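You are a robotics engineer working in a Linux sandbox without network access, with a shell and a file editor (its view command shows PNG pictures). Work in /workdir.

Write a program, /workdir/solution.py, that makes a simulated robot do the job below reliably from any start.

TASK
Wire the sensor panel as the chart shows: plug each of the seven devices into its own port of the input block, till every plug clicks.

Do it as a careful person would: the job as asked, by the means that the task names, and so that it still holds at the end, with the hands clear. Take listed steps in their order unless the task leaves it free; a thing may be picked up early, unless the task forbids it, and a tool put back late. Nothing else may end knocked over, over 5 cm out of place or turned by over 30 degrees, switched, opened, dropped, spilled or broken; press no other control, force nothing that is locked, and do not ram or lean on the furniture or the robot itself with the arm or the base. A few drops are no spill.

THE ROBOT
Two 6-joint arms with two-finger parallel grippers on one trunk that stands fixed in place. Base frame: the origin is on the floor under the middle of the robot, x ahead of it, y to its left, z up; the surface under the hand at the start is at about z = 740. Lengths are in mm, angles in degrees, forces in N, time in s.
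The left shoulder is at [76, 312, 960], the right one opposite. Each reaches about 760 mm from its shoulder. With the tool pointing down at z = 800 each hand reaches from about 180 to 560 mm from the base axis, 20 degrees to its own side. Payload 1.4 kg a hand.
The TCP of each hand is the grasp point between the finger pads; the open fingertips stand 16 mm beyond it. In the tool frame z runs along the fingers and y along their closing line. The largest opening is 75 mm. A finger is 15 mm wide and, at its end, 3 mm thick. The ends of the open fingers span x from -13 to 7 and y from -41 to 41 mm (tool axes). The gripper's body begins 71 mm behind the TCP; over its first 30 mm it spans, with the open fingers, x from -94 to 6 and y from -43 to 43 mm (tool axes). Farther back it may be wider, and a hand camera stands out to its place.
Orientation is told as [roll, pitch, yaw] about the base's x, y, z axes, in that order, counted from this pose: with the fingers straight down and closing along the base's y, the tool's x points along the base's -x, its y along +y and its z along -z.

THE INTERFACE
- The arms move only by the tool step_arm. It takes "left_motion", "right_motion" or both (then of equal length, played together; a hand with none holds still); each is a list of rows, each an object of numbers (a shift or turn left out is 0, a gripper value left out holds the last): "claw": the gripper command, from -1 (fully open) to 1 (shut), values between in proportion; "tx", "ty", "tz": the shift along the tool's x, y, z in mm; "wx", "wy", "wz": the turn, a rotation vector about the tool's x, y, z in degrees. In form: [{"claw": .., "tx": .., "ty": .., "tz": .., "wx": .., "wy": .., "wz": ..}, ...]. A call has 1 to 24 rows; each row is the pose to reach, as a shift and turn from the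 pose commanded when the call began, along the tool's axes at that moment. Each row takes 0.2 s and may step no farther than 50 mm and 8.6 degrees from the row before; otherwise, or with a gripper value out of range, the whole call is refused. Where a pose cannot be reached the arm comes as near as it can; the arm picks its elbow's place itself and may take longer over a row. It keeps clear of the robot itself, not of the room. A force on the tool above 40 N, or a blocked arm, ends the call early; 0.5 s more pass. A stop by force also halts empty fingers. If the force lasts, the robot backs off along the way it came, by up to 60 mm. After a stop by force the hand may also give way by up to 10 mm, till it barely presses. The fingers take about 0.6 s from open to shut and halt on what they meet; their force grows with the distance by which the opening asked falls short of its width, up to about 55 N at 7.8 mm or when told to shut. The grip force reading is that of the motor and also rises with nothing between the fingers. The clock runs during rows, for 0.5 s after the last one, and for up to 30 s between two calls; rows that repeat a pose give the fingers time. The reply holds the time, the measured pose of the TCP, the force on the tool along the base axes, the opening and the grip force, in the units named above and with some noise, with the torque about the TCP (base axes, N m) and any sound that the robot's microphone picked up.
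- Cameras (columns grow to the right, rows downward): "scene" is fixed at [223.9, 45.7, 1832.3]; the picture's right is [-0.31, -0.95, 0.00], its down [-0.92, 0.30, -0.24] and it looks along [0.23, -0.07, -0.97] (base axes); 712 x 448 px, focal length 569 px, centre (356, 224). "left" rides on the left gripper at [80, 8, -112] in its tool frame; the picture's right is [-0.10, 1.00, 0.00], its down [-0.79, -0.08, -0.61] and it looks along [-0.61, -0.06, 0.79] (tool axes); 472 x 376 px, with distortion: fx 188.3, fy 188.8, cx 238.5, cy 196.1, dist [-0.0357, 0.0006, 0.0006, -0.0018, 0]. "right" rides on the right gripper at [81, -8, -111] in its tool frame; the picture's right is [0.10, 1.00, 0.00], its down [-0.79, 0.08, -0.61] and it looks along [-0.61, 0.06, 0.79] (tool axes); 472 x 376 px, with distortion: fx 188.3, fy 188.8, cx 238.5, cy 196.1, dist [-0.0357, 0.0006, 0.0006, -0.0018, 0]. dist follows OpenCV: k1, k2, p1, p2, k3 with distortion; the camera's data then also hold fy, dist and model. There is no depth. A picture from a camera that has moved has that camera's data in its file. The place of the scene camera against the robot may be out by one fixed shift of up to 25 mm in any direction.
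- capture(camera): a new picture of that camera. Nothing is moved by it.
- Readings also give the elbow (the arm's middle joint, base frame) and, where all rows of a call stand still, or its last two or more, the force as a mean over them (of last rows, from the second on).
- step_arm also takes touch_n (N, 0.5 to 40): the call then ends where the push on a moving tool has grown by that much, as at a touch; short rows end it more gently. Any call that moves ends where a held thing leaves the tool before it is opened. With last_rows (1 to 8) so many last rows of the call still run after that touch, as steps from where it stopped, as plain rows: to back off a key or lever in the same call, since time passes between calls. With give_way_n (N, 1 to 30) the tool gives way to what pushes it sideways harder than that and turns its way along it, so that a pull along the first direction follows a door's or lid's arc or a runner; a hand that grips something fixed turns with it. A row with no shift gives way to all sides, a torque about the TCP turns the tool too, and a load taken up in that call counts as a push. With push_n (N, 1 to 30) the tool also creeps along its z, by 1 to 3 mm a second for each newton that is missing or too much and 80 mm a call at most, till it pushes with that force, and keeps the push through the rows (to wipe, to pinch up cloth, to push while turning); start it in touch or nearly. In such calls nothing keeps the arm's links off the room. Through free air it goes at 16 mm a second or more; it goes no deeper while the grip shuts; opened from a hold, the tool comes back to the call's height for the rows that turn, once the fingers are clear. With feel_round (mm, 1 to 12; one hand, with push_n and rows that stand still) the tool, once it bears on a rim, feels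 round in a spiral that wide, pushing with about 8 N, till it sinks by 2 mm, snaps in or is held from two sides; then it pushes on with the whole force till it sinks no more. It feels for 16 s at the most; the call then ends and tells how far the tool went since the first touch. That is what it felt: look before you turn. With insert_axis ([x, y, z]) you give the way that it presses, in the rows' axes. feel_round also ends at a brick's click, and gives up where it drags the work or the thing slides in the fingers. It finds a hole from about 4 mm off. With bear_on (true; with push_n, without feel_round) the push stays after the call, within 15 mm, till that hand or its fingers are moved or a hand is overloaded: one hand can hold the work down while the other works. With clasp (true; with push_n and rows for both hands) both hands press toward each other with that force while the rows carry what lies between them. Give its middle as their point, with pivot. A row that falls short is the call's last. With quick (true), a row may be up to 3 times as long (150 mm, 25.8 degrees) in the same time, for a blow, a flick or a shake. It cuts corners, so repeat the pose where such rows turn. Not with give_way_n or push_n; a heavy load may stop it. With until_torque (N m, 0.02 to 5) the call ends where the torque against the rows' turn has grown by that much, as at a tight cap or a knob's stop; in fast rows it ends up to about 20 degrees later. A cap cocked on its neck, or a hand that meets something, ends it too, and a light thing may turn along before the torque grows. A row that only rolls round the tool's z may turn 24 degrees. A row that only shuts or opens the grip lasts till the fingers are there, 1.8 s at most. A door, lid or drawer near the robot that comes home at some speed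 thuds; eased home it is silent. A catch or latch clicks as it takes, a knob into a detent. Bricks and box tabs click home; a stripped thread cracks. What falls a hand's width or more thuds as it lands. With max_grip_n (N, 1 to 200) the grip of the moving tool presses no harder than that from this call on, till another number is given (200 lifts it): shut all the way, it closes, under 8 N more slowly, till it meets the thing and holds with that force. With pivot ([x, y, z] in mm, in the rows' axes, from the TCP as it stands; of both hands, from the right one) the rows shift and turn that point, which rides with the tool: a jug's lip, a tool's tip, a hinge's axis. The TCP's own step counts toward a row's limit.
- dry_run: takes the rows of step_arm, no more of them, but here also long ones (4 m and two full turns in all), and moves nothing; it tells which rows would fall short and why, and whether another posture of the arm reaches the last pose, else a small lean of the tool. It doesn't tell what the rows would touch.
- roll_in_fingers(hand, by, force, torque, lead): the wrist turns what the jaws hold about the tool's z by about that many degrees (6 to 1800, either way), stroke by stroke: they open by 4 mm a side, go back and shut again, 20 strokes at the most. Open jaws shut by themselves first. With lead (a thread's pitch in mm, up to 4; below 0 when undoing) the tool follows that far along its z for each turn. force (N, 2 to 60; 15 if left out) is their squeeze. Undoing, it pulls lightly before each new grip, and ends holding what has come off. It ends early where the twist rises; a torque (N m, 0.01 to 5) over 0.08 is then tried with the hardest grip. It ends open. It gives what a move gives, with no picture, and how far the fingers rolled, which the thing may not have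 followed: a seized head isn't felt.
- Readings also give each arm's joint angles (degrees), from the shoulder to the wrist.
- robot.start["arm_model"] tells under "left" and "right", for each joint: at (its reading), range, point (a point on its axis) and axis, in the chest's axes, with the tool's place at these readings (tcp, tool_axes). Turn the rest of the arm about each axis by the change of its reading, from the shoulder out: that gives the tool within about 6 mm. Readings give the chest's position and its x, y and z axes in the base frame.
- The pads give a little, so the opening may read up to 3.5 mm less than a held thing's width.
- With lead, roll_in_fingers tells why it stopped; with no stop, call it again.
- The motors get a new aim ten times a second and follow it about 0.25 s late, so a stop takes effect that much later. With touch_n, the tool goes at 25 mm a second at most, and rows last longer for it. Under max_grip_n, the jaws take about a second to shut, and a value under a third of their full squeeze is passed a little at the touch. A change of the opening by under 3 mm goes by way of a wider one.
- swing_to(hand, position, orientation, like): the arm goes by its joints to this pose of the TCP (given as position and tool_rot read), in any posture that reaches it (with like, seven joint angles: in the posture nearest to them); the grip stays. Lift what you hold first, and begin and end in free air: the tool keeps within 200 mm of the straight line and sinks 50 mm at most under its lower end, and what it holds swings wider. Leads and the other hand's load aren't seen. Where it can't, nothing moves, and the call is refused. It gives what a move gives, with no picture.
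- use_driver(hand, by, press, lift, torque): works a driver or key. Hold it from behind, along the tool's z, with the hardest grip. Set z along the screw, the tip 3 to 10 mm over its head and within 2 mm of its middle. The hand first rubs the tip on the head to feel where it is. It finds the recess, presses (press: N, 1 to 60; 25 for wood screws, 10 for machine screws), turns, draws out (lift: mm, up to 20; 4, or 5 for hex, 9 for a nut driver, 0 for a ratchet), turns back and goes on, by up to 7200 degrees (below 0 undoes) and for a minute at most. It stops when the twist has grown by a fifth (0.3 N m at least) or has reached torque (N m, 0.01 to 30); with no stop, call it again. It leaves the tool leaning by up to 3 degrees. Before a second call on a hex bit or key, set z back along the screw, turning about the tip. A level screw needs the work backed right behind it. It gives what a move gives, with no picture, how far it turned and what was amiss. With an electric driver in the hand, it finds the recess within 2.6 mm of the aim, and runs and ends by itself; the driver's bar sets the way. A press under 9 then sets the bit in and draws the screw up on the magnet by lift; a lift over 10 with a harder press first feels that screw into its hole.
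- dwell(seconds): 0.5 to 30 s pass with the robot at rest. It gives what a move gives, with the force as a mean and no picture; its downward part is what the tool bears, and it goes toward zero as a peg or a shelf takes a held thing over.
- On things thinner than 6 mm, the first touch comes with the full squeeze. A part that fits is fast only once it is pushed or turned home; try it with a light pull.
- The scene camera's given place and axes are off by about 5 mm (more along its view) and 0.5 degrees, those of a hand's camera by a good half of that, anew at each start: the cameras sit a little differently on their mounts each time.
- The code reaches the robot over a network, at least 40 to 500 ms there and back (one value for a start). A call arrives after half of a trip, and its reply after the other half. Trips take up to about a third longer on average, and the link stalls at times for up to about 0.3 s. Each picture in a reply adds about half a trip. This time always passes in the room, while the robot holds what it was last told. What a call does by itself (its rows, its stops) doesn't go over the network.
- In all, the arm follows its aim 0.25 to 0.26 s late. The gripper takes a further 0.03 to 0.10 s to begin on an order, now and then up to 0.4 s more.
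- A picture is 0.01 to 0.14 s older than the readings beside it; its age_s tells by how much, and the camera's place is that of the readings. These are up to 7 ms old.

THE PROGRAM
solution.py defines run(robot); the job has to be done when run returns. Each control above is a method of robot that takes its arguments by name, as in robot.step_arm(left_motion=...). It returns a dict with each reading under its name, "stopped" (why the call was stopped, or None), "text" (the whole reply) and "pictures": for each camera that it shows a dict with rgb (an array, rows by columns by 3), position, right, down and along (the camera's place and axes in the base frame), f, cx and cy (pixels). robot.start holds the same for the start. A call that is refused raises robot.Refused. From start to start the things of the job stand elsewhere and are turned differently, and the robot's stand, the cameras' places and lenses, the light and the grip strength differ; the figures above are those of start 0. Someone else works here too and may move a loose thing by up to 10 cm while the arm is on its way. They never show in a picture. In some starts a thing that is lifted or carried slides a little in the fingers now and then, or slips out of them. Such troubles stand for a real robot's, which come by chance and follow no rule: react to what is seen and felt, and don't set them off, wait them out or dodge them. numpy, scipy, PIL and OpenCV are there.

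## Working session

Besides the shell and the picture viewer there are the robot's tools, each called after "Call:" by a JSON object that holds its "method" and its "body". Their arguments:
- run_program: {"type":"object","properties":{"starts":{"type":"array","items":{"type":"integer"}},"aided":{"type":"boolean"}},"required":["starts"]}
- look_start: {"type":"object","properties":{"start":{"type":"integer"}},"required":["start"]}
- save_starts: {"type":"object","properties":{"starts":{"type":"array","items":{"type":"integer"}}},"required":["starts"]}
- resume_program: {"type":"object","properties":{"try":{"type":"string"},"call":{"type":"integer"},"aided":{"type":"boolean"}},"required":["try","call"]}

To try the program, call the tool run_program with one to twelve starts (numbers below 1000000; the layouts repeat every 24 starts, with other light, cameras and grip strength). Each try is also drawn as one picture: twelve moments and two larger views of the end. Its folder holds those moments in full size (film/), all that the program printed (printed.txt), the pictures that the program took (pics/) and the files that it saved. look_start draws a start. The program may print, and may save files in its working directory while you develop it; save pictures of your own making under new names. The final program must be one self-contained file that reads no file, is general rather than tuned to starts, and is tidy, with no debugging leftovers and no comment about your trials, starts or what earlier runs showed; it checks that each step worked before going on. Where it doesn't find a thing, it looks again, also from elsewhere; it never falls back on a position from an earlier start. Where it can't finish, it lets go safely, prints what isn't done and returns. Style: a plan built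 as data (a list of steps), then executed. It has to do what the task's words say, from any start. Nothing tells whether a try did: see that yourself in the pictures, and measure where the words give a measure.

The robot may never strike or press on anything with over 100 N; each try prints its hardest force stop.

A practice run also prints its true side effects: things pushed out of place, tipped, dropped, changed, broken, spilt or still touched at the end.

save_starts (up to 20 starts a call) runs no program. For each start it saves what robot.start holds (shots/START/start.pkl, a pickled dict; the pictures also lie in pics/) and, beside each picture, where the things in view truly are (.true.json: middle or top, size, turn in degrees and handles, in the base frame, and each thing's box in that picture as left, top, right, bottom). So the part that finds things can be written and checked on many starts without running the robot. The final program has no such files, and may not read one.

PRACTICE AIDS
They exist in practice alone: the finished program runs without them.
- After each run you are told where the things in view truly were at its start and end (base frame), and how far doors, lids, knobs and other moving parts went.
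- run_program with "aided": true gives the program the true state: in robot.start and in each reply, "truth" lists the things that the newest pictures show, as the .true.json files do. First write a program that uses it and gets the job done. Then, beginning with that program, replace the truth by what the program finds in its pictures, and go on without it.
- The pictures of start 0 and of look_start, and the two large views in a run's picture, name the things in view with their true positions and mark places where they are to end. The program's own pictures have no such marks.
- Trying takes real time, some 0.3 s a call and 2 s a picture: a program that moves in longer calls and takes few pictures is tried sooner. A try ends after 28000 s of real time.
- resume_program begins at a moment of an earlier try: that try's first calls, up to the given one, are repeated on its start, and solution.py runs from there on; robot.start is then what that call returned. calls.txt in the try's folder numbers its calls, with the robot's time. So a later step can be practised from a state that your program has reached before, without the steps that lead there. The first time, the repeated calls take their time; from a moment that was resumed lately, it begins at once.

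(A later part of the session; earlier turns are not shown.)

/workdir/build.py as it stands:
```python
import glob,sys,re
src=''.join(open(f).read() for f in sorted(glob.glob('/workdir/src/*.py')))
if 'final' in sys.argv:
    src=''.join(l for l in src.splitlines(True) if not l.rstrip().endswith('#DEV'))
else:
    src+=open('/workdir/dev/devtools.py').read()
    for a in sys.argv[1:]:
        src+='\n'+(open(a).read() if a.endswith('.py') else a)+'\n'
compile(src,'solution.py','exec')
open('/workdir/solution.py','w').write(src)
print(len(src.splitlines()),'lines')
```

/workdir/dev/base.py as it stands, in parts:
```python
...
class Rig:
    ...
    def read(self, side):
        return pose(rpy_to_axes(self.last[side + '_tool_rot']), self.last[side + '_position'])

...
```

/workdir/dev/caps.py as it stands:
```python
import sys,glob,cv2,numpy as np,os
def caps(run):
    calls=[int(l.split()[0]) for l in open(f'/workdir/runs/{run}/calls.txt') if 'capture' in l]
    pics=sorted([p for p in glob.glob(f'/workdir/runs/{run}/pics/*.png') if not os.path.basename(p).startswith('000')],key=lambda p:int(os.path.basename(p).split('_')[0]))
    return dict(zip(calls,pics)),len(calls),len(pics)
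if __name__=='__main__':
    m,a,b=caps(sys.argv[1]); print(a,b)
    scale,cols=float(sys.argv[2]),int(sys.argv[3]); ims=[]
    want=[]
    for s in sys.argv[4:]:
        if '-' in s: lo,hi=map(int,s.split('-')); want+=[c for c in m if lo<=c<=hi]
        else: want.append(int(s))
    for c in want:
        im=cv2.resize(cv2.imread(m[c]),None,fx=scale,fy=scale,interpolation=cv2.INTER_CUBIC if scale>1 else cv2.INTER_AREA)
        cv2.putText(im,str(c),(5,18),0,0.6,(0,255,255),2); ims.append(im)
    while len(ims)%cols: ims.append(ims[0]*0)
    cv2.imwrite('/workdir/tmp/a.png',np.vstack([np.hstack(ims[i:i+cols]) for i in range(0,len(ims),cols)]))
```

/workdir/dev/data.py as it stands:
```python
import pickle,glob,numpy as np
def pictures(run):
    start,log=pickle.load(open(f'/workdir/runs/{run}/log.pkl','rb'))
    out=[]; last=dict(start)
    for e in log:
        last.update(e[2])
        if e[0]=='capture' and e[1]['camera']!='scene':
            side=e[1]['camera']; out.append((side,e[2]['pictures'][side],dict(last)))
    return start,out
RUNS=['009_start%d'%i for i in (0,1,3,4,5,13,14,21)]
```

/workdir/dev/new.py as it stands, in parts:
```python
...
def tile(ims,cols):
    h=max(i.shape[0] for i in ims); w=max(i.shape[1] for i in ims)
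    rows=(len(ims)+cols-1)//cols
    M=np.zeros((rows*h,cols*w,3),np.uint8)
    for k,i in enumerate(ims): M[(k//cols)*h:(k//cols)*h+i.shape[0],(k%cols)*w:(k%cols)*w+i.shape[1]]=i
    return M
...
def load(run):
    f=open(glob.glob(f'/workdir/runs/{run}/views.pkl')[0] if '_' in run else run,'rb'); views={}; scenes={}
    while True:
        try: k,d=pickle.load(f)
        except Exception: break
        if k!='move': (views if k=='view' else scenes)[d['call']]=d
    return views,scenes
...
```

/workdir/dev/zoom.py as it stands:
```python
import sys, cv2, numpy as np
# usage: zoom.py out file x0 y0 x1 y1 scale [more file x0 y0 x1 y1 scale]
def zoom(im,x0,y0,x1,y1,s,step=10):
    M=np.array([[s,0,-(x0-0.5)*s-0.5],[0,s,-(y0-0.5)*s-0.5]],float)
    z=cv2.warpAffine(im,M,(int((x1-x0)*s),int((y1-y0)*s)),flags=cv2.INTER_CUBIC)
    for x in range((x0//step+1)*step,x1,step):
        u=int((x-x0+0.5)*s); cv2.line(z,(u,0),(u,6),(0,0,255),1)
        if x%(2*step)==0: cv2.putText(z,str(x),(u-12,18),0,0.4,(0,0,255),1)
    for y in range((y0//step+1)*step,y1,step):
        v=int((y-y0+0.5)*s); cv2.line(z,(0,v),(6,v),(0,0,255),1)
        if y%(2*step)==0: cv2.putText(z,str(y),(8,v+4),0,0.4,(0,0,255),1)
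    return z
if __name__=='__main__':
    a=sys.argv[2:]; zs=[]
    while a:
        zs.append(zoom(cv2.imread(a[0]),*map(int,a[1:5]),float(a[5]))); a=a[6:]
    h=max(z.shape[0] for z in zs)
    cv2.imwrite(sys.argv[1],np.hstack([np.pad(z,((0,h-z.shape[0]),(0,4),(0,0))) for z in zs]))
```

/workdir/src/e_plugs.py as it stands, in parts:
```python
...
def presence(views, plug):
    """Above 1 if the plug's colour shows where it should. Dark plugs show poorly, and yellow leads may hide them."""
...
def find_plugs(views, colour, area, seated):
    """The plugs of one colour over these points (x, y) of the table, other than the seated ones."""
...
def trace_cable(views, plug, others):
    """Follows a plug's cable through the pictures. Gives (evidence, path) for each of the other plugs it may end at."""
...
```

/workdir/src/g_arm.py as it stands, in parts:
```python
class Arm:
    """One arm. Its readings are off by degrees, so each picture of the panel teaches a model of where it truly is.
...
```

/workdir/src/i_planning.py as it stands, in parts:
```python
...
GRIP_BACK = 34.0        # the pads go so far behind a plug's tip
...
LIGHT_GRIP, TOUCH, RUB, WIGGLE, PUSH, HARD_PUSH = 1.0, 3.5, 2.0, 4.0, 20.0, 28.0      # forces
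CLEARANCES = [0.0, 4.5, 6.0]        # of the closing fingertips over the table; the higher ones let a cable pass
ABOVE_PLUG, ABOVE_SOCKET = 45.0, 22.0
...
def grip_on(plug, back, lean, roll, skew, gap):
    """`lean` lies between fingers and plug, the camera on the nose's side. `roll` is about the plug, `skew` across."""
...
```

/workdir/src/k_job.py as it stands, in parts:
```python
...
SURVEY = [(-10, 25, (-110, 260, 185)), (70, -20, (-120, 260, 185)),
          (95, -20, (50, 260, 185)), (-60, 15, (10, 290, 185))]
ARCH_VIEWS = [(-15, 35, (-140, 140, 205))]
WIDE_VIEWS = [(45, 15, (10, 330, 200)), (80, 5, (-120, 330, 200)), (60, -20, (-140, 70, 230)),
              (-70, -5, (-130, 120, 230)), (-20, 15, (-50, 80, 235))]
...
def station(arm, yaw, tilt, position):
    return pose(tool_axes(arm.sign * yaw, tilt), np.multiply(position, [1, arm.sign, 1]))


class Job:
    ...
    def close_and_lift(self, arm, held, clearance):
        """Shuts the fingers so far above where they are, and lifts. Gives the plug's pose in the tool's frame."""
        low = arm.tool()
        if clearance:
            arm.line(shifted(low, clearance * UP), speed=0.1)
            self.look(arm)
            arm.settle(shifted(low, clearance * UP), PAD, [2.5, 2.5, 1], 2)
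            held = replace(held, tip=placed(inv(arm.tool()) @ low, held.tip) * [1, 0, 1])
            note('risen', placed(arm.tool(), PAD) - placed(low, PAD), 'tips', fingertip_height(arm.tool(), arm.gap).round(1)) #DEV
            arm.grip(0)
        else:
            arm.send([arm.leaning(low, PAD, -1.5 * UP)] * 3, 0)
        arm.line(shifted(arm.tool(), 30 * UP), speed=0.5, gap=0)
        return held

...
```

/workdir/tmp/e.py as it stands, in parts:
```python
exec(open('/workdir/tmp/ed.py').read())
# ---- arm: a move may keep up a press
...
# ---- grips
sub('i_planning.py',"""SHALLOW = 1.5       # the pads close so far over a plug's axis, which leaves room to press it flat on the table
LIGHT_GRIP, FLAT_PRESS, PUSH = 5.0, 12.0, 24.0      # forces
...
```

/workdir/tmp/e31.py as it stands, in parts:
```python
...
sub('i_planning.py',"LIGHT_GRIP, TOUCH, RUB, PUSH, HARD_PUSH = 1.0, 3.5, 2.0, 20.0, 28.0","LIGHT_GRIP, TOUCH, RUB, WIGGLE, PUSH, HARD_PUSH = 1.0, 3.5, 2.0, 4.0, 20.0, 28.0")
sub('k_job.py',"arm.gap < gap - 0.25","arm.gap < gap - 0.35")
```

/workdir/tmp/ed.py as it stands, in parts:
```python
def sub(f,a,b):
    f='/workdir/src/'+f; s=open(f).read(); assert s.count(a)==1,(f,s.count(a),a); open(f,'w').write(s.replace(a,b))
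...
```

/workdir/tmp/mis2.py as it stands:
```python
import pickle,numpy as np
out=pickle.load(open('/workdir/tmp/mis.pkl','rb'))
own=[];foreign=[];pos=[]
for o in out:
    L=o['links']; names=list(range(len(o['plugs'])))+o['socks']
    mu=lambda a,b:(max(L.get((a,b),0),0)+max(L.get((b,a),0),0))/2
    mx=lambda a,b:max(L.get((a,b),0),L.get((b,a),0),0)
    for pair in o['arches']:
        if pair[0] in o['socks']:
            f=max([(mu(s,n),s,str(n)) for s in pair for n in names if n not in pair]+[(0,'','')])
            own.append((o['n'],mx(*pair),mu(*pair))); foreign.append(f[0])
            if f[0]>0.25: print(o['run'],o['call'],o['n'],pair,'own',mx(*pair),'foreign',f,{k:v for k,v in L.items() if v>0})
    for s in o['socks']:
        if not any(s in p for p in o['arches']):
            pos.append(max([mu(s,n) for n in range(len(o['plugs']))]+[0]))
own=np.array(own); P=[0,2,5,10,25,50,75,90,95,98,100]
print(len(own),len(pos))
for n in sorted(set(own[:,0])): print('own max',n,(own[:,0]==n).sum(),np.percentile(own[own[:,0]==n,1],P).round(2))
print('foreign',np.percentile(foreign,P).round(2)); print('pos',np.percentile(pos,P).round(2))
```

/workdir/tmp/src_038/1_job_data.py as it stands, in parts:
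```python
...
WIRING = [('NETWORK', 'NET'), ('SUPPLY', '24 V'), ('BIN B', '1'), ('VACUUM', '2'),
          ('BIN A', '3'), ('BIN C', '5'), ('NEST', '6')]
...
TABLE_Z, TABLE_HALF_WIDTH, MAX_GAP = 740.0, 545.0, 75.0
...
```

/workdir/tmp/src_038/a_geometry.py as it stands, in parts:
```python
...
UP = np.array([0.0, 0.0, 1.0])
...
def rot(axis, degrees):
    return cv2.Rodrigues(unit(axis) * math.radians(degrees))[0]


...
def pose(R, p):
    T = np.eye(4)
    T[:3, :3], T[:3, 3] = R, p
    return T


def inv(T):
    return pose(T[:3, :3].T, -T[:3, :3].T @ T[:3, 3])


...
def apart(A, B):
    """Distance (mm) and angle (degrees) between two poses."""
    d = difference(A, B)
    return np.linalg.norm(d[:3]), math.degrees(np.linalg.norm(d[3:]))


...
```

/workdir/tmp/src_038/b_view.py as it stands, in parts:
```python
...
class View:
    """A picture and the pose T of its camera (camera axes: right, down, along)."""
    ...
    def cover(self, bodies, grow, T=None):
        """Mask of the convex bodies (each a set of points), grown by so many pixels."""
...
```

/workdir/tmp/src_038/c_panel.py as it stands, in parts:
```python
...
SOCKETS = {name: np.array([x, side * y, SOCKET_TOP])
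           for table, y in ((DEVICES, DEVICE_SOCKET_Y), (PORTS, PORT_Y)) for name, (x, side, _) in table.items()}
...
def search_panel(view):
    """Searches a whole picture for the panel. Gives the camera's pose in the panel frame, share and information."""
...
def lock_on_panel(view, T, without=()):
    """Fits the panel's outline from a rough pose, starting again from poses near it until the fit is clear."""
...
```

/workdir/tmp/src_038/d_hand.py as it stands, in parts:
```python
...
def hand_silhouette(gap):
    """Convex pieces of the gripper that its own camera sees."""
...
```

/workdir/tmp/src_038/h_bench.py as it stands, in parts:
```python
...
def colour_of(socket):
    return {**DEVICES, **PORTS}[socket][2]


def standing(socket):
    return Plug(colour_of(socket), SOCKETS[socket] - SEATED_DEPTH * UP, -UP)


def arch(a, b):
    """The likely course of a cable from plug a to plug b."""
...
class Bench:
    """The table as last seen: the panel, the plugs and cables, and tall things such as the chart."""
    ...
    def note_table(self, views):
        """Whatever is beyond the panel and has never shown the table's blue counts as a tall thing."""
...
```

```bash
cd /workdir && ls runs/036_start* -d | tr '\n' ' '; ls runs/036_start72 ; grep -E "STEP|survey|SETBACK|PULL|DOUBT" runs/036_start72/trace.txt | cut -c1-220 | head -50; grep -E "survey" -B16 runs/036_start72/trace.txt | grep -v follow | cut -c1-100| sed -n 1,30p
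```

```text
runs/036_start72 runs/036_start73 runs/036_start74 runs/036_start75 runs/036_start76 runs/036_start77 runs/036_start78 runs/036_start79 runs/036_start80 runs/036_start81 runs/036_start82 runs/036_start90 calls.txt
film.png
printed.txt
solution.py
trace.txt
#0 t0 c1 === STEP rest ['left']
#2 t2 c1 === STEP rest ['right']
#4 t5 c1 === STEP find_panel ['left']
#13 t18 c5 === STEP rest ['left']
#14 t24 c5 === STEP find_panel ['right']
#23 t37 c6 === STEP rest ['right']
#24 t41 c6 === STEP connect ['NETWORK', 'NET']
#31 t55 c12 survey [(0, 'g', 0.45, 141, 236, 8, -59, 0), (1, 'g', 0.48, 104, 216, 8, -57, 0), (2, 'y', 0.78, -155, 183, 8, -101, 0), (3, 'y', 0.62, 48, 244, 9, -111, -4), (4, 'y', 0.68, 9, 260, 8, -112, 0), (5, 'y', 0.64
#31 t55 c12 === STEP ['NETWORK']
#65 t136 c27 survey [(0, 'g', 0.58, -28, 223, 11, 161, -9), (1, 'y', 0.78, -155, 183, 8, -101, 0), (2, 'y', 0.57, -3, 245, 8, -101, 0), (3, 'y', 0.57, 20, 243, 8, -109, 0), (4, 'y', 0.78, -114, 175, 8, -101, 0), (5, 'y',
#65 t136 c27 === STEP ['NET']
#94 t198 c33 === STEP connect ['SUPPLY', '24 V']
#104 t221 c40 survey [(0, 'b', 0.75, 83, -220, 8, 98, 0), (1, 'b', 0.77, 125, -214, 8, 98, 0), (2, 'b', 0.58, 48, -157, 32, 85, -4), (3, 'y', 0.73, 37, -255, 8, 91, 0), (4, 'y', 0.73, -5, -254, 8, 91, 0), (5, 'y', 0.73, 
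#104 t221 c40 === STEP ['SUPPLY']
#140 t304 c59 survey [(0, 'b', 0.65, -91, -232, 10, -156, -4), (1, 'y', 0.79, -160, -138, 8, 103, 0), (2, 'y', 0.72, -117, -132, 8, 99, 0), (3, 'y', 0.76, -5, -254, 8, 91, 0), (4, 'y', 0.73, 38, -235, 8, 91, 0)] {(1, 2):
#140 t304 c59 === STEP ['24 V']
#169 t369 c64 === STEP connect ['BIN B', '1']
#176 t386 c68 survey [(0, 'y', 0.77, -155, 183, 8, -101, 0), (1, 'y', 0.74, -147, 126, 8, 94, 0), (2, 'y', 0.74, -114, 175, 8, -101, 0), (3, 'y', 0.63, -132, 282, 8, -80, 0), (4, 'y', 0.71, -206, 120, 8, 105, 0), (5, 'y'
#176 t386 c68 === STEP ['BIN B']
#210 t461 c83 survey [(0, 'y', 0.78, -147, 127, 8, 94, 0), (1, 'y', 0.73, -25, 283, 10, 108, -4), (2, 'y', 0.76, -150, 237, 8, -121, 0), (3, 'y', 0.77, -124, 223, 8, -131, 0), (4, 'y', 0.72, -206, 120, 8, 105, 0), (5, 'y
#210 t461 c83 === STEP ['1']
#240 t525 c90 === STEP connect ['VACUUM', '2']
#250 t548 c95 survey [(0, 'y', 0.72, -5, -254, 8, 90, 0), (1, 'y', 0.72, 38, -235, 8, 91, 0)] {(0, 1): 0.76, (1, 0): 0.76}
#250 t548 c95 === STEP ['VACUUM']
#289 t631 c107 survey [(0, 'y', 0.76, -23, -291, 8, -117, 0)] {(0, 'VACUUM'): 0.83, ('VACUUM', 0): 0.66}
#289 t631 c107 === STEP ['2']
#318 t691 c115 === STEP connect ['BIN A', '3']
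#325 t708 c120 survey [(0, 'y', 0.77, -150, 236, 8, -121, 0), (1, 'y', 0.74, -124, 223, 8, -131, 0), (2, 'y', 0.61, 23, 243, 8, -105, 0), (3, 'y', 0.61, -2, 230, 8, -94, 0), (4, 'y', 0.73, -206, 120, 8, 104, 0), (5, 'y',
#325 t708 c120 === STEP ['BIN A']
#356 t778 c133 survey [(0, 'y', 0.77, -147, 127, 8, 94, 0), (1, 'y', 0.58, 24, 243, 8, -106, 0), (2, 'y', 0.64, -17, 268, 12, 116, -10), (3, 'y', 0.55, -1, 230, 8, -88, 0), (4, 'y', 0.71, -206, 120, 8, 104, 0), (5, 'y', 
#356 t778 c133 === STEP ['3']
#384 t838 c141 === STEP connect ['BIN C', '5']
#391 t854 c146 survey [(0, 'y', 0.57, 22, 221, 8, -99, 0), (1, 'y', 0.57, -3, 219, 8, -91, 0), (2, 'y', 0.74, -206, 120, 8, 104, 0), (3, 'y', 0.74, -148, 126, 8, 94, 0)] {(0, 1): 0.76, (1, 0): 0.74, (2, 3): 0.51, (3, 2):
#391 t854 c146 === STEP ['BIN C']
#424 t931 c161 survey [(0, 'y', 0.81, -74, 298, 8, 117, 0), (1, 'y', 0.77, -147, 127, 8, 94, 0), (2, 'y', 0.71, -206, 120, 8, 105, 0)] {(0, 'BIN C'): 0.71, (1, 2): 0.68, (2, 1): 0.68}
#424 t931 c161 === STEP ['5']
#451 t992 c169 === STEP connect ['NEST', '6']
#461 t1016 c177 survey [] {}
#461 t1016 c177 === STEP ['NEST']
#461 t1016 c177 SETBACK NEST no plug can be taken
#480 t1062 c185 survey [] {}
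#480 t1062 c185 === STEP ['NEST']
#480 t1062 c185 SETBACK NEST no plug can be taken
#481 t1068 c185 === STEP rest ['left']
#481 t1068 c185 === STEP rest ['right']
#482 t1071 c185 === STEP relay ['left']
#499 t1107 c195 survey [(0, 'y', 0.73, -147, 126, 8, 94, 0), (1, 'y', 0.72, -206, 121, 8, 105, 0)] {(0, 1): 0.59, (1, 0): 0.57}
#515 t1150 c202 === STEP relay ['right']
#515 t1150 c202 === STEP connect ['NETWORK', 'NET']
#515 t1150 c202 === STEP connect ['SUPPLY', '24 V']
#19 t30 c5 look right share 0.84 surprise [-2.  -4.1 -2.4  0.4  0.5  0.6]
#21 t34 c6 look right share 0.82 surprise [ 1.   1.   1.2 -0.2  0.3 -0.4]
#23 t37 c6 look right share 0.74 surprise [-1.7  0.1 -1.5  0.2  0.   0.2]
#23 t37 c6 fingers [(0.96, ([-1.9,  1.1, -4.5])), (0.78, ([-2.2,  1.1, -3.8])), (0.82, ([-1.9,  1.1,
#23 t37 c6 === STEP rest ['right']
#24 t41 c6 === STEP connect ['NETWORK', 'NET']
#26 t43 c6 look left share 0.65 surprise [-4.1  2.7  3.2 -0.7  0.  -0.2]
#28 t48 c7 look left share 0.73 surprise [-0.5  0.9  1.7 -0.  -0.4 -0.3]
#31 t55 c7 look left share 0.68 surprise [ 0.89  0.79 -0.24 -0.12  0.15 -0.02]
#31 t55 c12 survey [(0, 'g', 0.45, 141, 236, 8, -59, 0), (1, 'g', 0.48, 104, 216, 8, -57, 0), (2, 'y
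--
#52 t108 c19 look left share 0.46 surprise [ 0.3  -0.7   0.33 -0.05  0.01 -0.06]
#52 t108 c19 lowered tip [ 2.3 -0.7 -4.5] rim -0.3
#52 t108 c19 lean 62 surprise 4
#53 t111 c19   call step_arm left F [-2.4, -0.7, 14.3] gap 14.4  ['heard: snap']
#53 t111 c19 pressed 1 False F [-2.4, -0.7, 14.3] tip [ -0.7   0.8 -13. ] True
#56 t116 c20 route cost 4.6 length 3.5
#59 t122 c21 look left share 0.65 surprise [-0.25  0.08  0.59 -0.   -0.04 -0.11]
#61 t126 c21 look left share 0.71 surprise [-0.04  0.15  0.19  0.04 -0.11 -0.08]
#63 t132 c21 look left share 0.68 surprise [ 0.24 -0.06  0.25 -0.07 -0.01  0.03]
#65 t136 c21 look left share 0.66 surprise [-0.43 -0.21  0.4   0.03  0.05 -0.12]
#65 t136 c27 survey [(0, 'g', 0.58, -28, 223, 11, 161, -9), (1, 'y', 0.78, -155, 183, 8, -101, 0), (
--
#89 t186 c32   call step_arm left F [0.9, -0.2, -4.7] gap 17.1 {'max_grip_n': 200} []
#90 t189 c32 pressed 1 False F [-10.9, 5.0, 21.8] tip [ -1.1   0.9 -10.2] False
#91 t193 c33   call step_arm left F [-15.9, 8.9, 21.3] gap 17.1  ['heard: snap']
#91 t193 c33 pressed 1 True F [-15.9, 8.9, 21.3] tip [  0.8   1.6 -15.1] True
#94 t198 c33 === STEP connect ['SUPPLY', '24 V']
#97 t205 c33 look right share 0.69 surprise [-1.8  0.7 -1.3  0.1  0.2 -0.2]
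#99 t209 c33 look right share 0.80 surprise [ 0.09 -0.08 -0.11  0.2  -0.09  0.31]
```

```bash
cd /workdir && cat > tmp/mis.py <<'E'
import json,sys
exec(open('/workdir/dev/new.py').read())
from caps import caps
def loadp(p):
    d=json.load(open(p[:-3]+'json')); d['rgb']=cv2.imread(p)[...,::-1]; return View(d)
st=pickle.load(open(sorted(glob.glob('/workdir/shots/*/start.pkl'))[0],'rb'))
class R: start=st
arms={s:Arm(R,s) for s in ('left','right')}
out=[]
for d in sorted(glob.glob('/workdir/runs/038_*'))[int(sys.argv[1])::2]:
    run=os.path.basename(d); m,_,_=caps(run)
    base={}
    for side in arms:
        v0=loadp([p for p in m.values() if side in p][0]); T,share,_=search_panel(v0); panel=v0.told@inv(T)
        base[side]=inv(pose(rot(UP,math.degrees(math.atan2(panel[1,0],panel[0,0]))),[*panel[:2,3],TABLE_Z]))
    tags=[]
    for c,p in m.items():
        side='left' if 'left' in p else 'right'; j=json.load(open(p[:-3]+'json'))
        T=base[side]@pose(np.array([j['right'],j['down'],j['along']]).T,j['position'])@inv(arms[side].mount)
        ds=[apart(T,station(arms[side],*pl)) for pl in SURVEY+ARCH_VIEWS+WIDE_VIEWS]
        k=[i for i,(a,b) in enumerate(ds) if a<35 and b<12]
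        tags.append((c,side,k[0] if k else None))
    groups=[];cur=[]
    for t in tags:
        if t[2] is None or cur and (t[1]!=cur[0][1] or t[2] in [x[2] for x in cur]):
            if len(cur)>=4: groups.append(cur)
            cur=[]
        if t[2] is not None: cur.append(t)
    if len(cur)>=4: groups.append(cur)
    for g in groups[4:]:
        side=g[0][1]; sign=arms[side].sign; vs=[]
        for c,_,k in g:
            v=loadp(m[c]); v.blind=v.cover(hand_silhouette(0),5,arms[side].mount); v.table_level=v.table_level or 120
            v.T,v.share,_=lock_on_panel(v,base[side]@v.told,list(SOCKETS)); v.call=c
            if v.share>0.45: vs.append(v)
        if len(vs)<3: continue
        plugged=[s for s in SOCKETS if SOCKETS[s][1]*sign>0 and presence(vs,standing(s))>1]
        socks=[s for s in plugged if colour_of(s)=='yellow']
        if not socks: continue
        b=Bench(); b.note_table(vs); area=Bench.CELLS[b.top&(sign*Bench.CELLS[...,1]>-40)][:,:2]
        plugs=find_plugs(vs,'yellow',area,[standing(s) for s in SOCKETS if s in plugged or SOCKETS[s][1]*sign<0])
        ends=plugs+[standing(s) for s in socks]; names=list(range(len(plugs)))+socks; links={}
        for n,p in zip(names,ends):
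            e,_=trace_cable(vs,p,ends)
            links.update({(n,names[k]):round(float(v[0]),2) for k,v in e.items()})
        out.append(dict(run=run,call=g[-1][0],n=len(vs),socks=socks,arches=[p for p in WIRING if set(p)<=set(socks)],plugs=[round(p.score,2) for p in plugs],links=links,views=[(v.call,v.T) for v in vs],P=[(p.tip,p.axis) for p in plugs],side=side))
    pickle.dump(out,open(f'/workdir/tmp/mis{sys.argv[1]}.pkl','wb'))
print('done',len(out))
E
export OMP_NUM_THREADS=1 OPENBLAS_NUM_THREADS=1; (timeout 560 python3 tmp/mis.py 0 & timeout 560 python3 tmp/mis.py 1; wait); sed -i "s#^out=.*#out=sum([pickle.load(open(f'/workdir/tmp/mis{i}.pkl','rb')) for i in (0,1)],[])#" tmp/mis2.py; python3 tmp/mis2.py | cut -c1-330
```

```text
done 91
done 89
038_start84 572 5 ('VACUUM', '2') own 0 foreign (0.37, 'VACUUM', '0') {(0, 'VACUUM'): 0.74}
038_start84 598 5 ('VACUUM', '2') own 0 foreign (0.38, 'VACUUM', '0') {(0, 'VACUUM'): 0.76}
038_start86 779 9 ('BIN B', '1') own 0 foreign (0.365, 'BIN B', '0') {(0, 'BIN B'): 0.73}
038_start86 1010 4 ('BIN B', '1') own 0 foreign (0.43, 'BIN B', '0') {(0, 'BIN B'): 0.86}
038_start88 607 4 ('BIN B', '1') own 0 foreign (0.385, 'BIN B', '1') {(0, 2): 0.9, (2, 0): 0.89, ('BIN B', 1): 0.77}
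038_start91 602 5 ('VACUUM', '2') own 0 foreign (0.35, 'VACUUM', '0') {(0, 'NEST'): 0.68, (0, 'VACUUM'): 0.7}
038_start93 465 4 ('BIN B', '1') own 0.36 foreign (0.255, '1', '3') {(0, 1): 0.84, (1, 0): 0.85, ('1', 'BIN B'): 0.36, ('3', '1'): 0.51}
038_start93 465 4 ('BIN A', '3') own 0 foreign (0.255, '3', '1') {(0, 1): 0.84, (1, 0): 0.85, ('1', 'BIN B'): 0.36, ('3', '1'): 0.51}
038_start93 571 5 ('VACUUM', '2') own 0 foreign (0.375, 'VACUUM', '0') {(0, 'VACUUM'): 0.75}
038_start85 693 5 ('BIN B', '1') own 0 foreign (0.26, 'BIN B', '3') {('3', 'BIN B'): 0.52}
038_start85 693 5 ('BIN A', '3') own 0 foreign (0.26, '3', 'BIN B') {('3', 'BIN B'): 0.52}
038_start87 446 5 ('BIN B', '1') own 0 foreign (0.37, 'BIN B', '1') {(0, 2): 0.81, (1, 'BIN A'): 0.71, (1, 'BIN B'): 0.74, (2, 0): 0.81}
038_start89 558 5 ('BIN B', '1') own 0 foreign (0.41, 'BIN B', '1') {(1, 'BIN B'): 0.82}
038_start89 712 5 ('VACUUM', '2') own 0 foreign (0.425, 'VACUUM', '0') {(0, 'VACUUM'): 0.85, ('2', 'NEST'): 0.32}
038_start92 851 4 ('BIN B', '1') own 0 foreign (0.54, '1', 'BIN A') {(0, 1): 0.82, (1, 0): 0.85, ('BIN A', '1'): 0.57, ('1', 'BIN A'): 0.51}
038_start92 851 4 ('BIN A', '3') own 0 foreign (0.54, 'BIN A', '1') {(0, 1): 0.82, (1, 0): 0.85, ('BIN A', '1'): 0.57, ('1', 'BIN A'): 0.51}
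038_start92 888 5 ('BIN B', '1') own 0 foreign (0.335, '1', 'BIN A') {(0, 'BIN C'): 0.72, ('BIN A', '3'): 0.65, ('BIN A', '1'): 0.67}
038_start92 888 5 ('BIN A', '3') own 0.65 foreign (0.335, 'BIN A', '1') {(0, 'BIN C'): 0.72, ('BIN A', '3'): 0.65, ('BIN A', '1'): 0.67}
219 89
own max 3.0 2 [0. 0. 0. 0. 0. 0. 0. 0. 0. 0. 0.]
own max 4.0 93 [0.   0.   0.   0.   0.   0.   0.   0.   0.59 0.6  0.68]
own max 5.0 116 [0.   0.   0.   0.   0.   0.   0.   0.   0.65 0.8  0.86]
own max 9.0 6 [0. 0. 0. 0. 0. 0. 0. 0. 0. 0. 0.]
own max 10.0 2 [0. 0. 0. 0. 0. 0. 0. 0. 0. 0. 0.]
foreign [0.   0.   0.   0.   0.   0.   0.   0.   0.35 0.4  0.54]
pos [0.   0.   0.   0.   0.   0.66 0.86 0.88 0.89 0.9  0.91]
```

```bash
cd /workdir && python3 - <<'E'
exec(open('/workdir/tmp/ed.py').read())
sub('k_job.py',"PAD, [2.5, 2.5, 1], 2)","PAD, [2.5, 2.5, 1.5], 2)")
sub('i_planning.py',"CLEARANCES = [0.0, 4.5, 6.0]","CLEARANCES = [0.0, 4.5, 5.5]")
E
cat > tmp/mini.py <<'E'
def _setup(job):
    job.bench.plugged = ['NETWORK', 'NET', 'SUPPLY', '24 V', 'BIN B']
    for pair in WIRING[:2]:
        job.bench.arches[pair] = arch(*map(standing, pair))
    job.make_way_for = lambda arm: None
    return True
PLAN = [(_setup,), (Job.find_panel, 'left'), (Job.connect, 'BIN B', '1'), (Job.rest, 'left')]
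FIRST_VIEWS = [(45, -5, (-60, 220, 220)), (90, -20, (10, 220, 210)), (0, 10, (-120, 180, 220)), (-40, 40, (-60, 240, 200)), (20, 0, (-100, 200, 230))]
E
python3 build.py "CALL_LIMIT=160" tmp/mini.py
```

```text
2224 lines
```

Call:
{"method": "resume_program", "body": {"try": "038_start86", "call": 401}}

```text
start 86: the program crashed; ended at 826 s after 0 calls; force stops 0; side effects: none; picture: runs/041_start86/film.png
truly, at the start (base frame, mm): green lead middle [611.0, 292.0, 743.0]; green plug middle [631.0, 198.0, 748.0], turned 1.0 degrees; green plug middle [589.0, 199.0, 748.0], turned 1.0 degrees; yellow lead middle [488.0, 345.0, 743.0]; yellow plug middle [513.0, 251.0, 748.0], turned 4.0 degrees; yellow plug middle [471.0, 250.0, 748.0], turned 4.0 degrees; yellow lead middle [361.0, 233.0, 743.0]; yellow plug middle [336.0, 146.0, 748.0], turned -15.0 degrees; yellow plug middle [296.0, 158.0, 748.0], turned -15.0 degrees; yellow lead middle [277.0, 337.0, 743.0]; yellow plug middle [331.0, 257.0, 748.0], turned 23.0 degrees; yellow plug middle [291.0, 242.0, 748.0], turned 23.0 degrees; black lead middle [682.0, -349.0, 743.0]; black plug middle [679.0, -253.0, 748.0], turned 16.0 degrees; black plug middle [638.0, -263.0, 748.0], turned 16.0 degrees; yellow lead middle [491.0, -357.0, 743.0]
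truly, at the end (base frame, mm): green lead middle [548.0, 81.0, 816.0]; green plug middle [548.0, 6.0, 792.0], turned 54.0 degrees; green plug middle [547.0, 113.0, 792.0], turned -166.0 degrees; yellow lead middle [492.0, 291.0, 743.0]; yellow plug middle [512.0, 197.0, 748.0], turned 5.0 degrees; yellow plug middle [475.0, 197.0, 748.0], turned 2.0 degrees; yellow lead middle [496.0, 149.0, 786.0]; yellow plug middle [451.0, 113.0, 791.0], turned -166.0 degrees; yellow plug middle [455.0, 275.0, 748.0], turned 34.0 degrees; yellow lead middle [276.0, 328.0, 743.0]; yellow plug middle [336.0, 259.0, 748.0], turned 29.0 degrees; yellow plug middle [298.0, 228.0, 748.0], turned 24.0 degrees; black lead middle [584.0, -87.0, 845.0]; black plug middle [547.0, -143.0, 792.0], turned 50.0 degrees; black plug middle [546.0, -36.0, 792.0], turned 104.0 degrees; yellow lead middle [488.0, -321.0, 743.0]
Traceback (most recent call last):
  File "solution.py", line 2137, in run
    _run(_Spy(robot))
    ~~~~^^^^^^^^^^^^^
  File "solution.py", line 2056, in run
    job = Job(robot)
  File "solution.py", line 1616, in __init__
    self.arms = {side: Arm(robot, side) for side in ('left', 'right')}
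                       ~~~^^^^^^^^^^^^^
  File "solution.py", line 723, in __init__
    self.told_mount = self.mount = inv(self.reading) @ View(robot.start['pictures'][side]).told
                                                            ~~~~~~~~~~~~~~~~~~~~~~~^^^^^^
KeyError: 'right'
```

```bash
cd /workdir && cat >> tmp/mini.py <<'E'
_run2 = run
def run(robot):
    robot.start['pictures']['right'] = robot.capture(camera='right')['pictures']['right']
    _run2(robot)
E
python3 build.py "CALL_LIMIT=160" tmp/mini.py
```

```text
2228 lines
```

Call:
{"method": "resume_program", "body": {"try": "038_start86", "call": 401}}

```text
start 86: the program ran to its end; ended at 972 s after 78 calls; force stops 0; side effects: none; picture: runs/042_start86/film.png
truly, at the start (base frame, mm): green lead middle [611.0, 292.0, 743.0]; green plug middle [631.0, 198.0, 748.0], turned 1.0 degrees; green plug middle [589.0, 199.0, 748.0], turned 1.0 degrees; yellow lead middle [488.0, 345.0, 743.0]; yellow plug middle [513.0, 251.0, 748.0], turned 4.0 degrees; yellow plug middle [471.0, 250.0, 748.0], turned 4.0 degrees; yellow lead middle [361.0, 233.0, 743.0]; yellow plug middle [336.0, 146.0, 748.0], turned -15.0 degrees; yellow plug middle [296.0, 158.0, 748.0], turned -15.0 degrees; yellow lead middle [277.0, 337.0, 743.0]; yellow plug middle [331.0, 257.0, 748.0], turned 23.0 degrees; yellow plug middle [291.0, 242.0, 748.0], turned 23.0 degrees; black lead middle [682.0, -349.0, 743.0]; black plug middle [679.0, -253.0, 748.0], turned 16.0 degrees; black plug middle [638.0, -263.0, 748.0], turned 16.0 degrees; yellow lead middle [491.0, -357.0, 743.0]
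truly, at the end (base frame, mm): green lead middle [548.0, 81.0, 816.0]; green plug middle [548.0, 6.0, 792.0], turned 54.0 degrees; green plug middle [547.0, 113.0, 792.0], turned -166.0 degrees; yellow lead middle [492.0, 291.0, 743.0]; yellow plug middle [512.0, 197.0, 748.0], turned 4.0 degrees; yellow plug middle [475.0, 197.0, 748.0], turned 3.0 degrees; yellow lead middle [482.0, 29.0, 810.0]; yellow plug middle [451.0, 113.0, 792.0], turned -166.0 degrees; yellow plug middle [500.0, 6.0, 792.0], turned 125.0 degrees; yellow lead middle [276.0, 328.0, 743.0]; yellow plug middle [336.0, 259.0, 748.0], turned 29.0 degrees; yellow plug middle [298.0, 228.0, 748.0], turned 24.0 degrees; black lead middle [584.0, -87.0, 845.0]; black plug middle [547.0, -143.0, 792.0], turned 50.0 degrees; black plug middle [546.0, -36.0, 792.0], turned 104.0 degrees; yellow lead middle [488.0, -321.0, 743.0]
BIN B to port 1: the grip is not fit for a socket.
Not done: VACUUM to port 2, BIN A to port 3, BIN C to port 5, NEST to port 6
```

```bash
cd /workdir && grep -E "STEP|SETBACK|risen|hold gap|beside nose|CAUGHT|held back|at grip|chosen|choices|survey|presence" runs/042_start86/trace.txt | cut -c1-250; python3 dev/caps.py 038_start86 1.0 3 403 405 409 412 415 417
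```

```text
#0 t0 c0 === STEP _setup []
#0 t0 c0 === STEP find_panel ['left']
#12 t844 c2 === STEP connect ['BIN B', '1']
#23 t867 c4 survey [(0, 'y', 0.59, -17, 284, 8, 123, 0), (1, 'y', 0.58, 36, 219, 8, -88, 0), (2, 'y', 0.6, 0, 218, 8, -92, 0), (3, 'y', 0.74, -181, 248, 8, -66, 0), (4, 'y', 0.72, -142, 281, 8, -64, 0), (5, 'y', 0.35, 4, 249, 8, 83, 0)] {(0, 'BIN B')
#23 t867 c4 presence {'NETWORK': 5.6, 'NET': 4.9, 'BIN B': 2.1}
#23 t867 c4 === STEP ['1']
#23 t867 c4 choices [(([-17., 284.]), ([ 85., -15.,   0.,  32.,  34.]), 18.4)]
#23 t867 c4 chosen [ 85. -15.   0.  32.  34.]
#29 t877 c5 at grip, tool off [-2.9  0.6  0.2] tips 0.2
#29 t877 c5 held back 32.0 deep -2.2 side 2.3 lean 84 score 0.65
#32 t880 c5 hold gap 14.2 slide -0.3 score 0.52 tip [31.3  0.  16.3]
#32 t880 c5 SETBACK 1 the grip is not fit for a socket
#48 t912 c8 survey [(0, 'y', 0.73, -181, 249, 8, -66, 0), (1, 'y', 0.61, 37, 219, 8, -87, 0), (2, 'y', 0.73, -61, 282, 8, 143, 0), (3, 'y', 0.72, -142, 281, 8, -64, 0), (4, 'y', 0.56, 0, 219, 8, -88, 0)] {(0, 3): 0.61, (1, 4): 0.93, (2, 'BIN B'): 0.8
#48 t912 c8 presence {'NETWORK': 5.5, 'NET': 4.8, 'BIN B': 2.2}
#48 t912 c8 === STEP ['1']
#48 t912 c8 choices [(([-61., 282.]), ([67.,  0.,  0., 32.]), 2.0)]
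#48 t912 c8 chosen [67.  0.  0. 32.]
#54 t922 c8 at grip, tool off [-3.   0.3  0.5] tips 0.4
#54 t922 c8 held back 31.2 deep 2.1 side 1.2 lean 66 score 0.76
#57 t926 c8 hold gap 14.7 slide 0.3 score 0.52 tip [29.7  0.  21.7]
#60 t936 c10 hold gap 14.7 slide -0.4 score 0.35 tip [29.3  0.  21.5]
#76 t966 c10 === STEP rest ['left']
377 377
```

View /workdir/tmp/a.png

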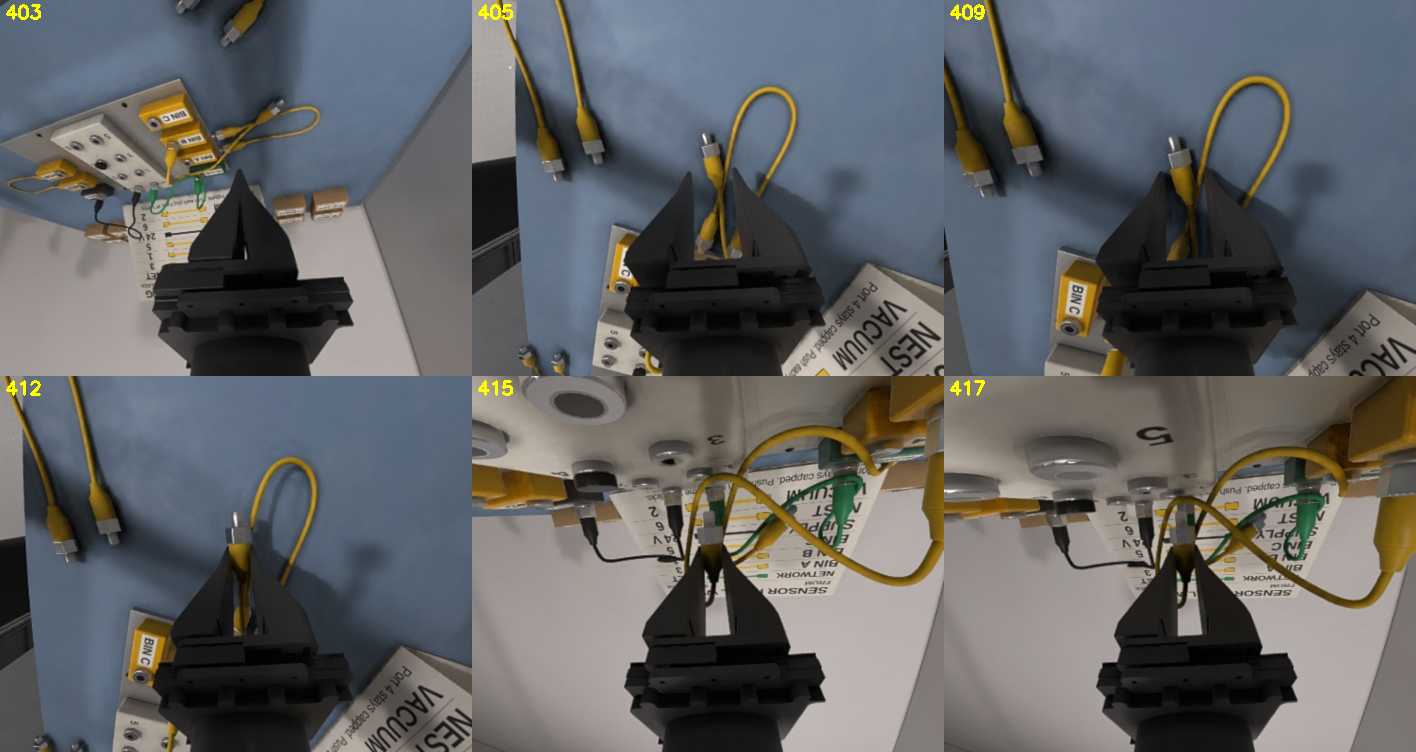

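```bash
cd /workdir && cat > tmp/mini2.py <<'E'
def top_grips(*a, **k): return []
def low_grips(plug):
    g = grip_on(plug, GRIP_BACK, 74, 0, 0, 32.0); g.way = np.array([74]); g.cost = -20
    return [g]
E
python3 build.py "CALL_LIMIT=100" tmp/mini.py tmp/mini2.py
```

```text
2234 lines
```

Call:
{"method": "resume_program", "body": {"try": "038_start86", "call": 401}}

```text
start 86: the program ran to its end; ended at 939 s after 63 calls; force stops 0; side effects: none; picture: runs/043_start86/film.png
truly, at the start (base frame, mm): green lead middle [611.0, 292.0, 743.0]; green plug middle [631.0, 198.0, 748.0], turned 1.0 degrees; green plug middle [589.0, 199.0, 748.0], turned 1.0 degrees; yellow lead middle [488.0, 345.0, 743.0]; yellow plug middle [513.0, 251.0, 748.0], turned 4.0 degrees; yellow plug middle [471.0, 250.0, 748.0], turned 4.0 degrees; yellow lead middle [361.0, 233.0, 743.0]; yellow plug middle [336.0, 146.0, 748.0], turned -15.0 degrees; yellow plug middle [296.0, 158.0, 748.0], turned -15.0 degrees; yellow lead middle [277.0, 337.0, 743.0]; yellow plug middle [331.0, 257.0, 748.0], turned 23.0 degrees; yellow plug middle [291.0, 242.0, 748.0], turned 23.0 degrees; black lead middle [682.0, -349.0, 743.0]; black plug middle [679.0, -253.0, 748.0], turned 16.0 degrees; black plug middle [638.0, -263.0, 748.0], turned 16.0 degrees; yellow lead middle [491.0, -357.0, 743.0]
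truly, at the end (base frame, mm): green lead middle [548.0, 81.0, 816.0]; green plug middle [548.0, 6.0, 792.0], turned 54.0 degrees; green plug middle [547.0, 113.0, 792.0], turned -166.0 degrees; yellow lead middle [472.0, 286.0, 743.0]; yellow plug middle [513.0, 197.0, 748.0], turned 17.0 degrees; yellow plug middle [490.0, 198.0, 748.0], turned 30.0 degrees; yellow lead middle [482.0, 29.0, 810.0]; yellow plug middle [451.0, 113.0, 792.0], turned -166.0 degrees; yellow plug middle [500.0, 6.0, 792.0], turned 141.0 degrees; yellow lead middle [276.0, 328.0, 743.0]; yellow plug middle [336.0, 259.0, 748.0], turned 29.0 degrees; yellow plug middle [298.0, 228.0, 748.0], turned 24.0 degrees; black lead middle [584.0, -87.0, 845.0]; black plug middle [547.0, -143.0, 792.0], turned 50.0 degrees; black plug middle [546.0, -36.0, 792.0], turned 104.0 degrees; yellow lead middle [488.0, -321.0, 743.0]
Not done: VACUUM to port 2, BIN A to port 3, BIN C to port 5, NEST to port 6
```

```bash
cd /workdir && grep -E "STEP|SETBACK|risen|hold gap|beside nose|CAUGHT|held back|at grip|chosen|choices" runs/043_start86/trace.txt | cut -c1-250; python3 dev/caps.py 043_start86 0.8 4 425-470; head -3 runs/043_start86/calls.txt; ls runs/043_start86/pics | head -3
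```

```text
#0 t0 c0 === STEP _setup []
#0 t0 c0 === STEP find_panel ['left']
#12 t845 c2 === STEP connect ['BIN B', '1']
#23 t867 c4 === STEP ['1']
#23 t867 c4 choices [(([-17., 285.]), ([74]), -11.9)]
#23 t867 c4 chosen [74]
#29 t877 c4 at grip, tool off [-0.8  1.   2.7] tips 2.6
#29 t877 c4 held back 32.3 deep 1.8 side -0.3 lean 74 score 0.61
#32 t881 c5 hold gap 14.3 slide 0.2 score 0.45 tip [31.8  0.  18.4]
#32 t881 c5 beside nose 120
#34 t882 c5 beside nose 116
#39 t897 c6 hold gap 14.2 slide -0.8 score 0.34 tip [31.   0.  18.2]
#61 t936 c6 === STEP rest ['left']
160 26
1 0.9 s swing_to
2 3.1 s step_arm
3 4.1 s swing_to
452_left.json
452_left.png
453_right.jsonTraceback (most recent call last):
  File "/workdir/dev/caps.py", line 17, in <module>
    cv2.imwrite('/workdir/tmp/a.png',np.vstack([np.hstack(ims[i:i+cols]) for i in range(0,len(ims),cols)]))
                                     ~~~~~~~~~^^^^^^^^^^^^^^^^^^^^^^^^^^^^^^^^^^^^^^^^^^^^^^^^^^^^^^^^^^^^
    return _nx.concatenate(arrs, 0, dtype=dtype, casting=casting)
           ~~~~~~~~~~~~~~~^^^^^^^^^^^^^^^^^^^^^^^^^^^^^^^^^^^^^^^
ValueError: need at least one array to concatenate
```

```bash
cd /workdir && python3 - <<'E'
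exec(open('/workdir/dev/new.py').read())
views,scenes=load('043_start86')
ims=[]
for c in views:
    if 27<=c<=41:
        im=np.ascontiguousarray(views[c]['rgb'][...,::-1]); cv2.putText(im,str(c),(5,18),0,0.6,(0,255,255),2); ims.append(im)
cv2.imwrite('/workdir/tmp/a.png',tile(ims,4))
E
```

```text
(no output)
```

View /workdir/tmp/a.png

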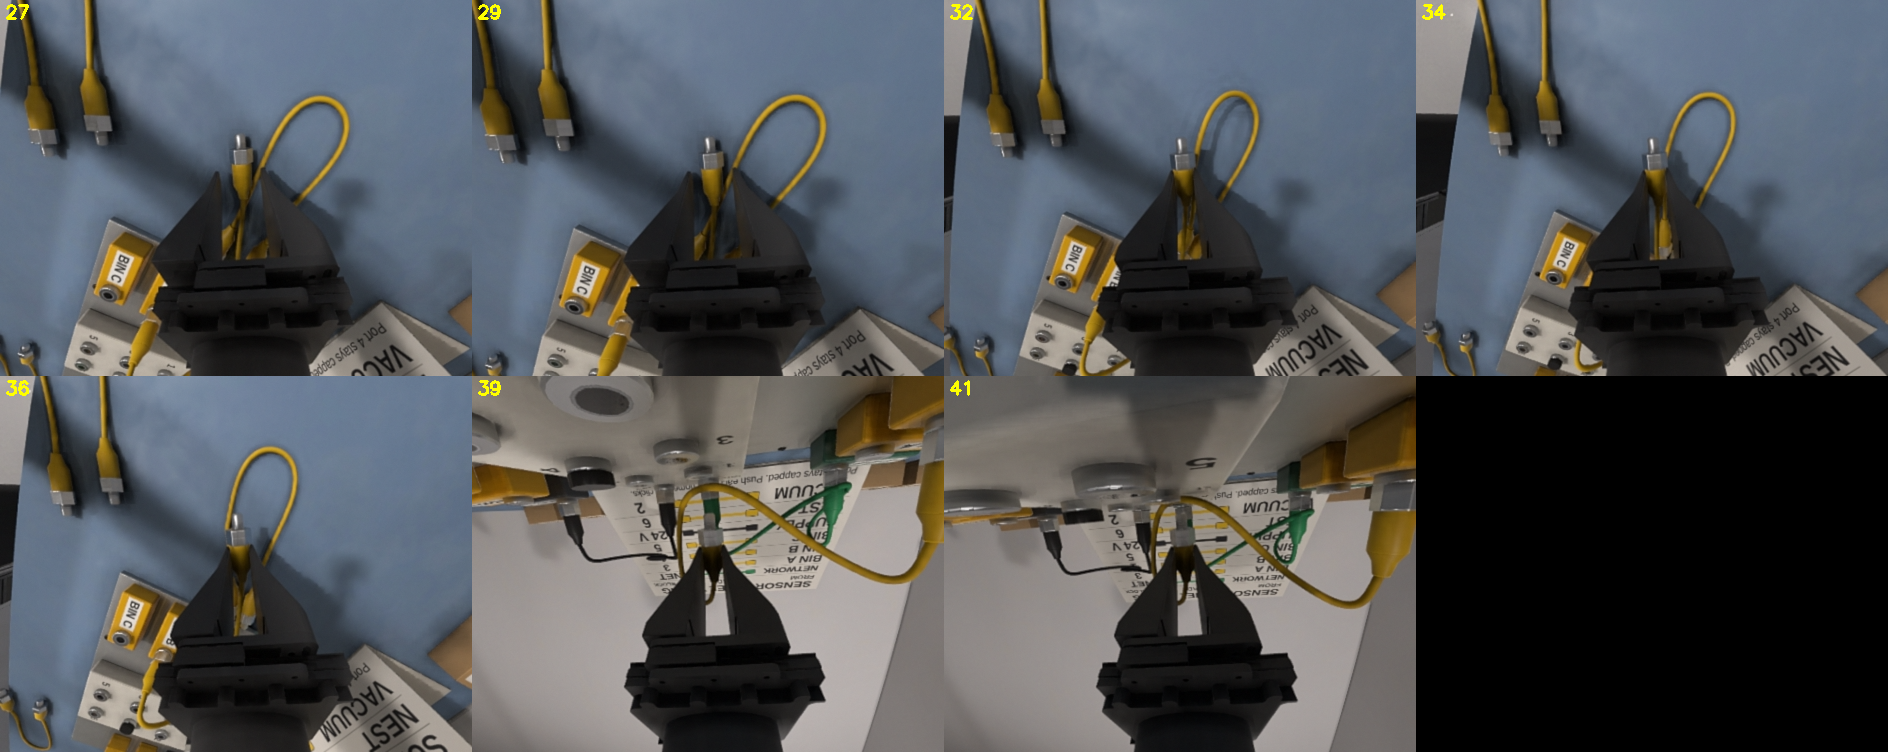

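```bash
cd /workdir && python3 build.py final && python3 tmp/unused.py; awk 'length>120' solution.py | wc -l; grep -nE "note\(|#DEV|truth|watch\(|keep\(|open\(" solution.py; cp solution.py tmp/final_044.py; cp -r src tmp/src_044
```

```text
2009 lines
unused const _
undefined set()
0
```

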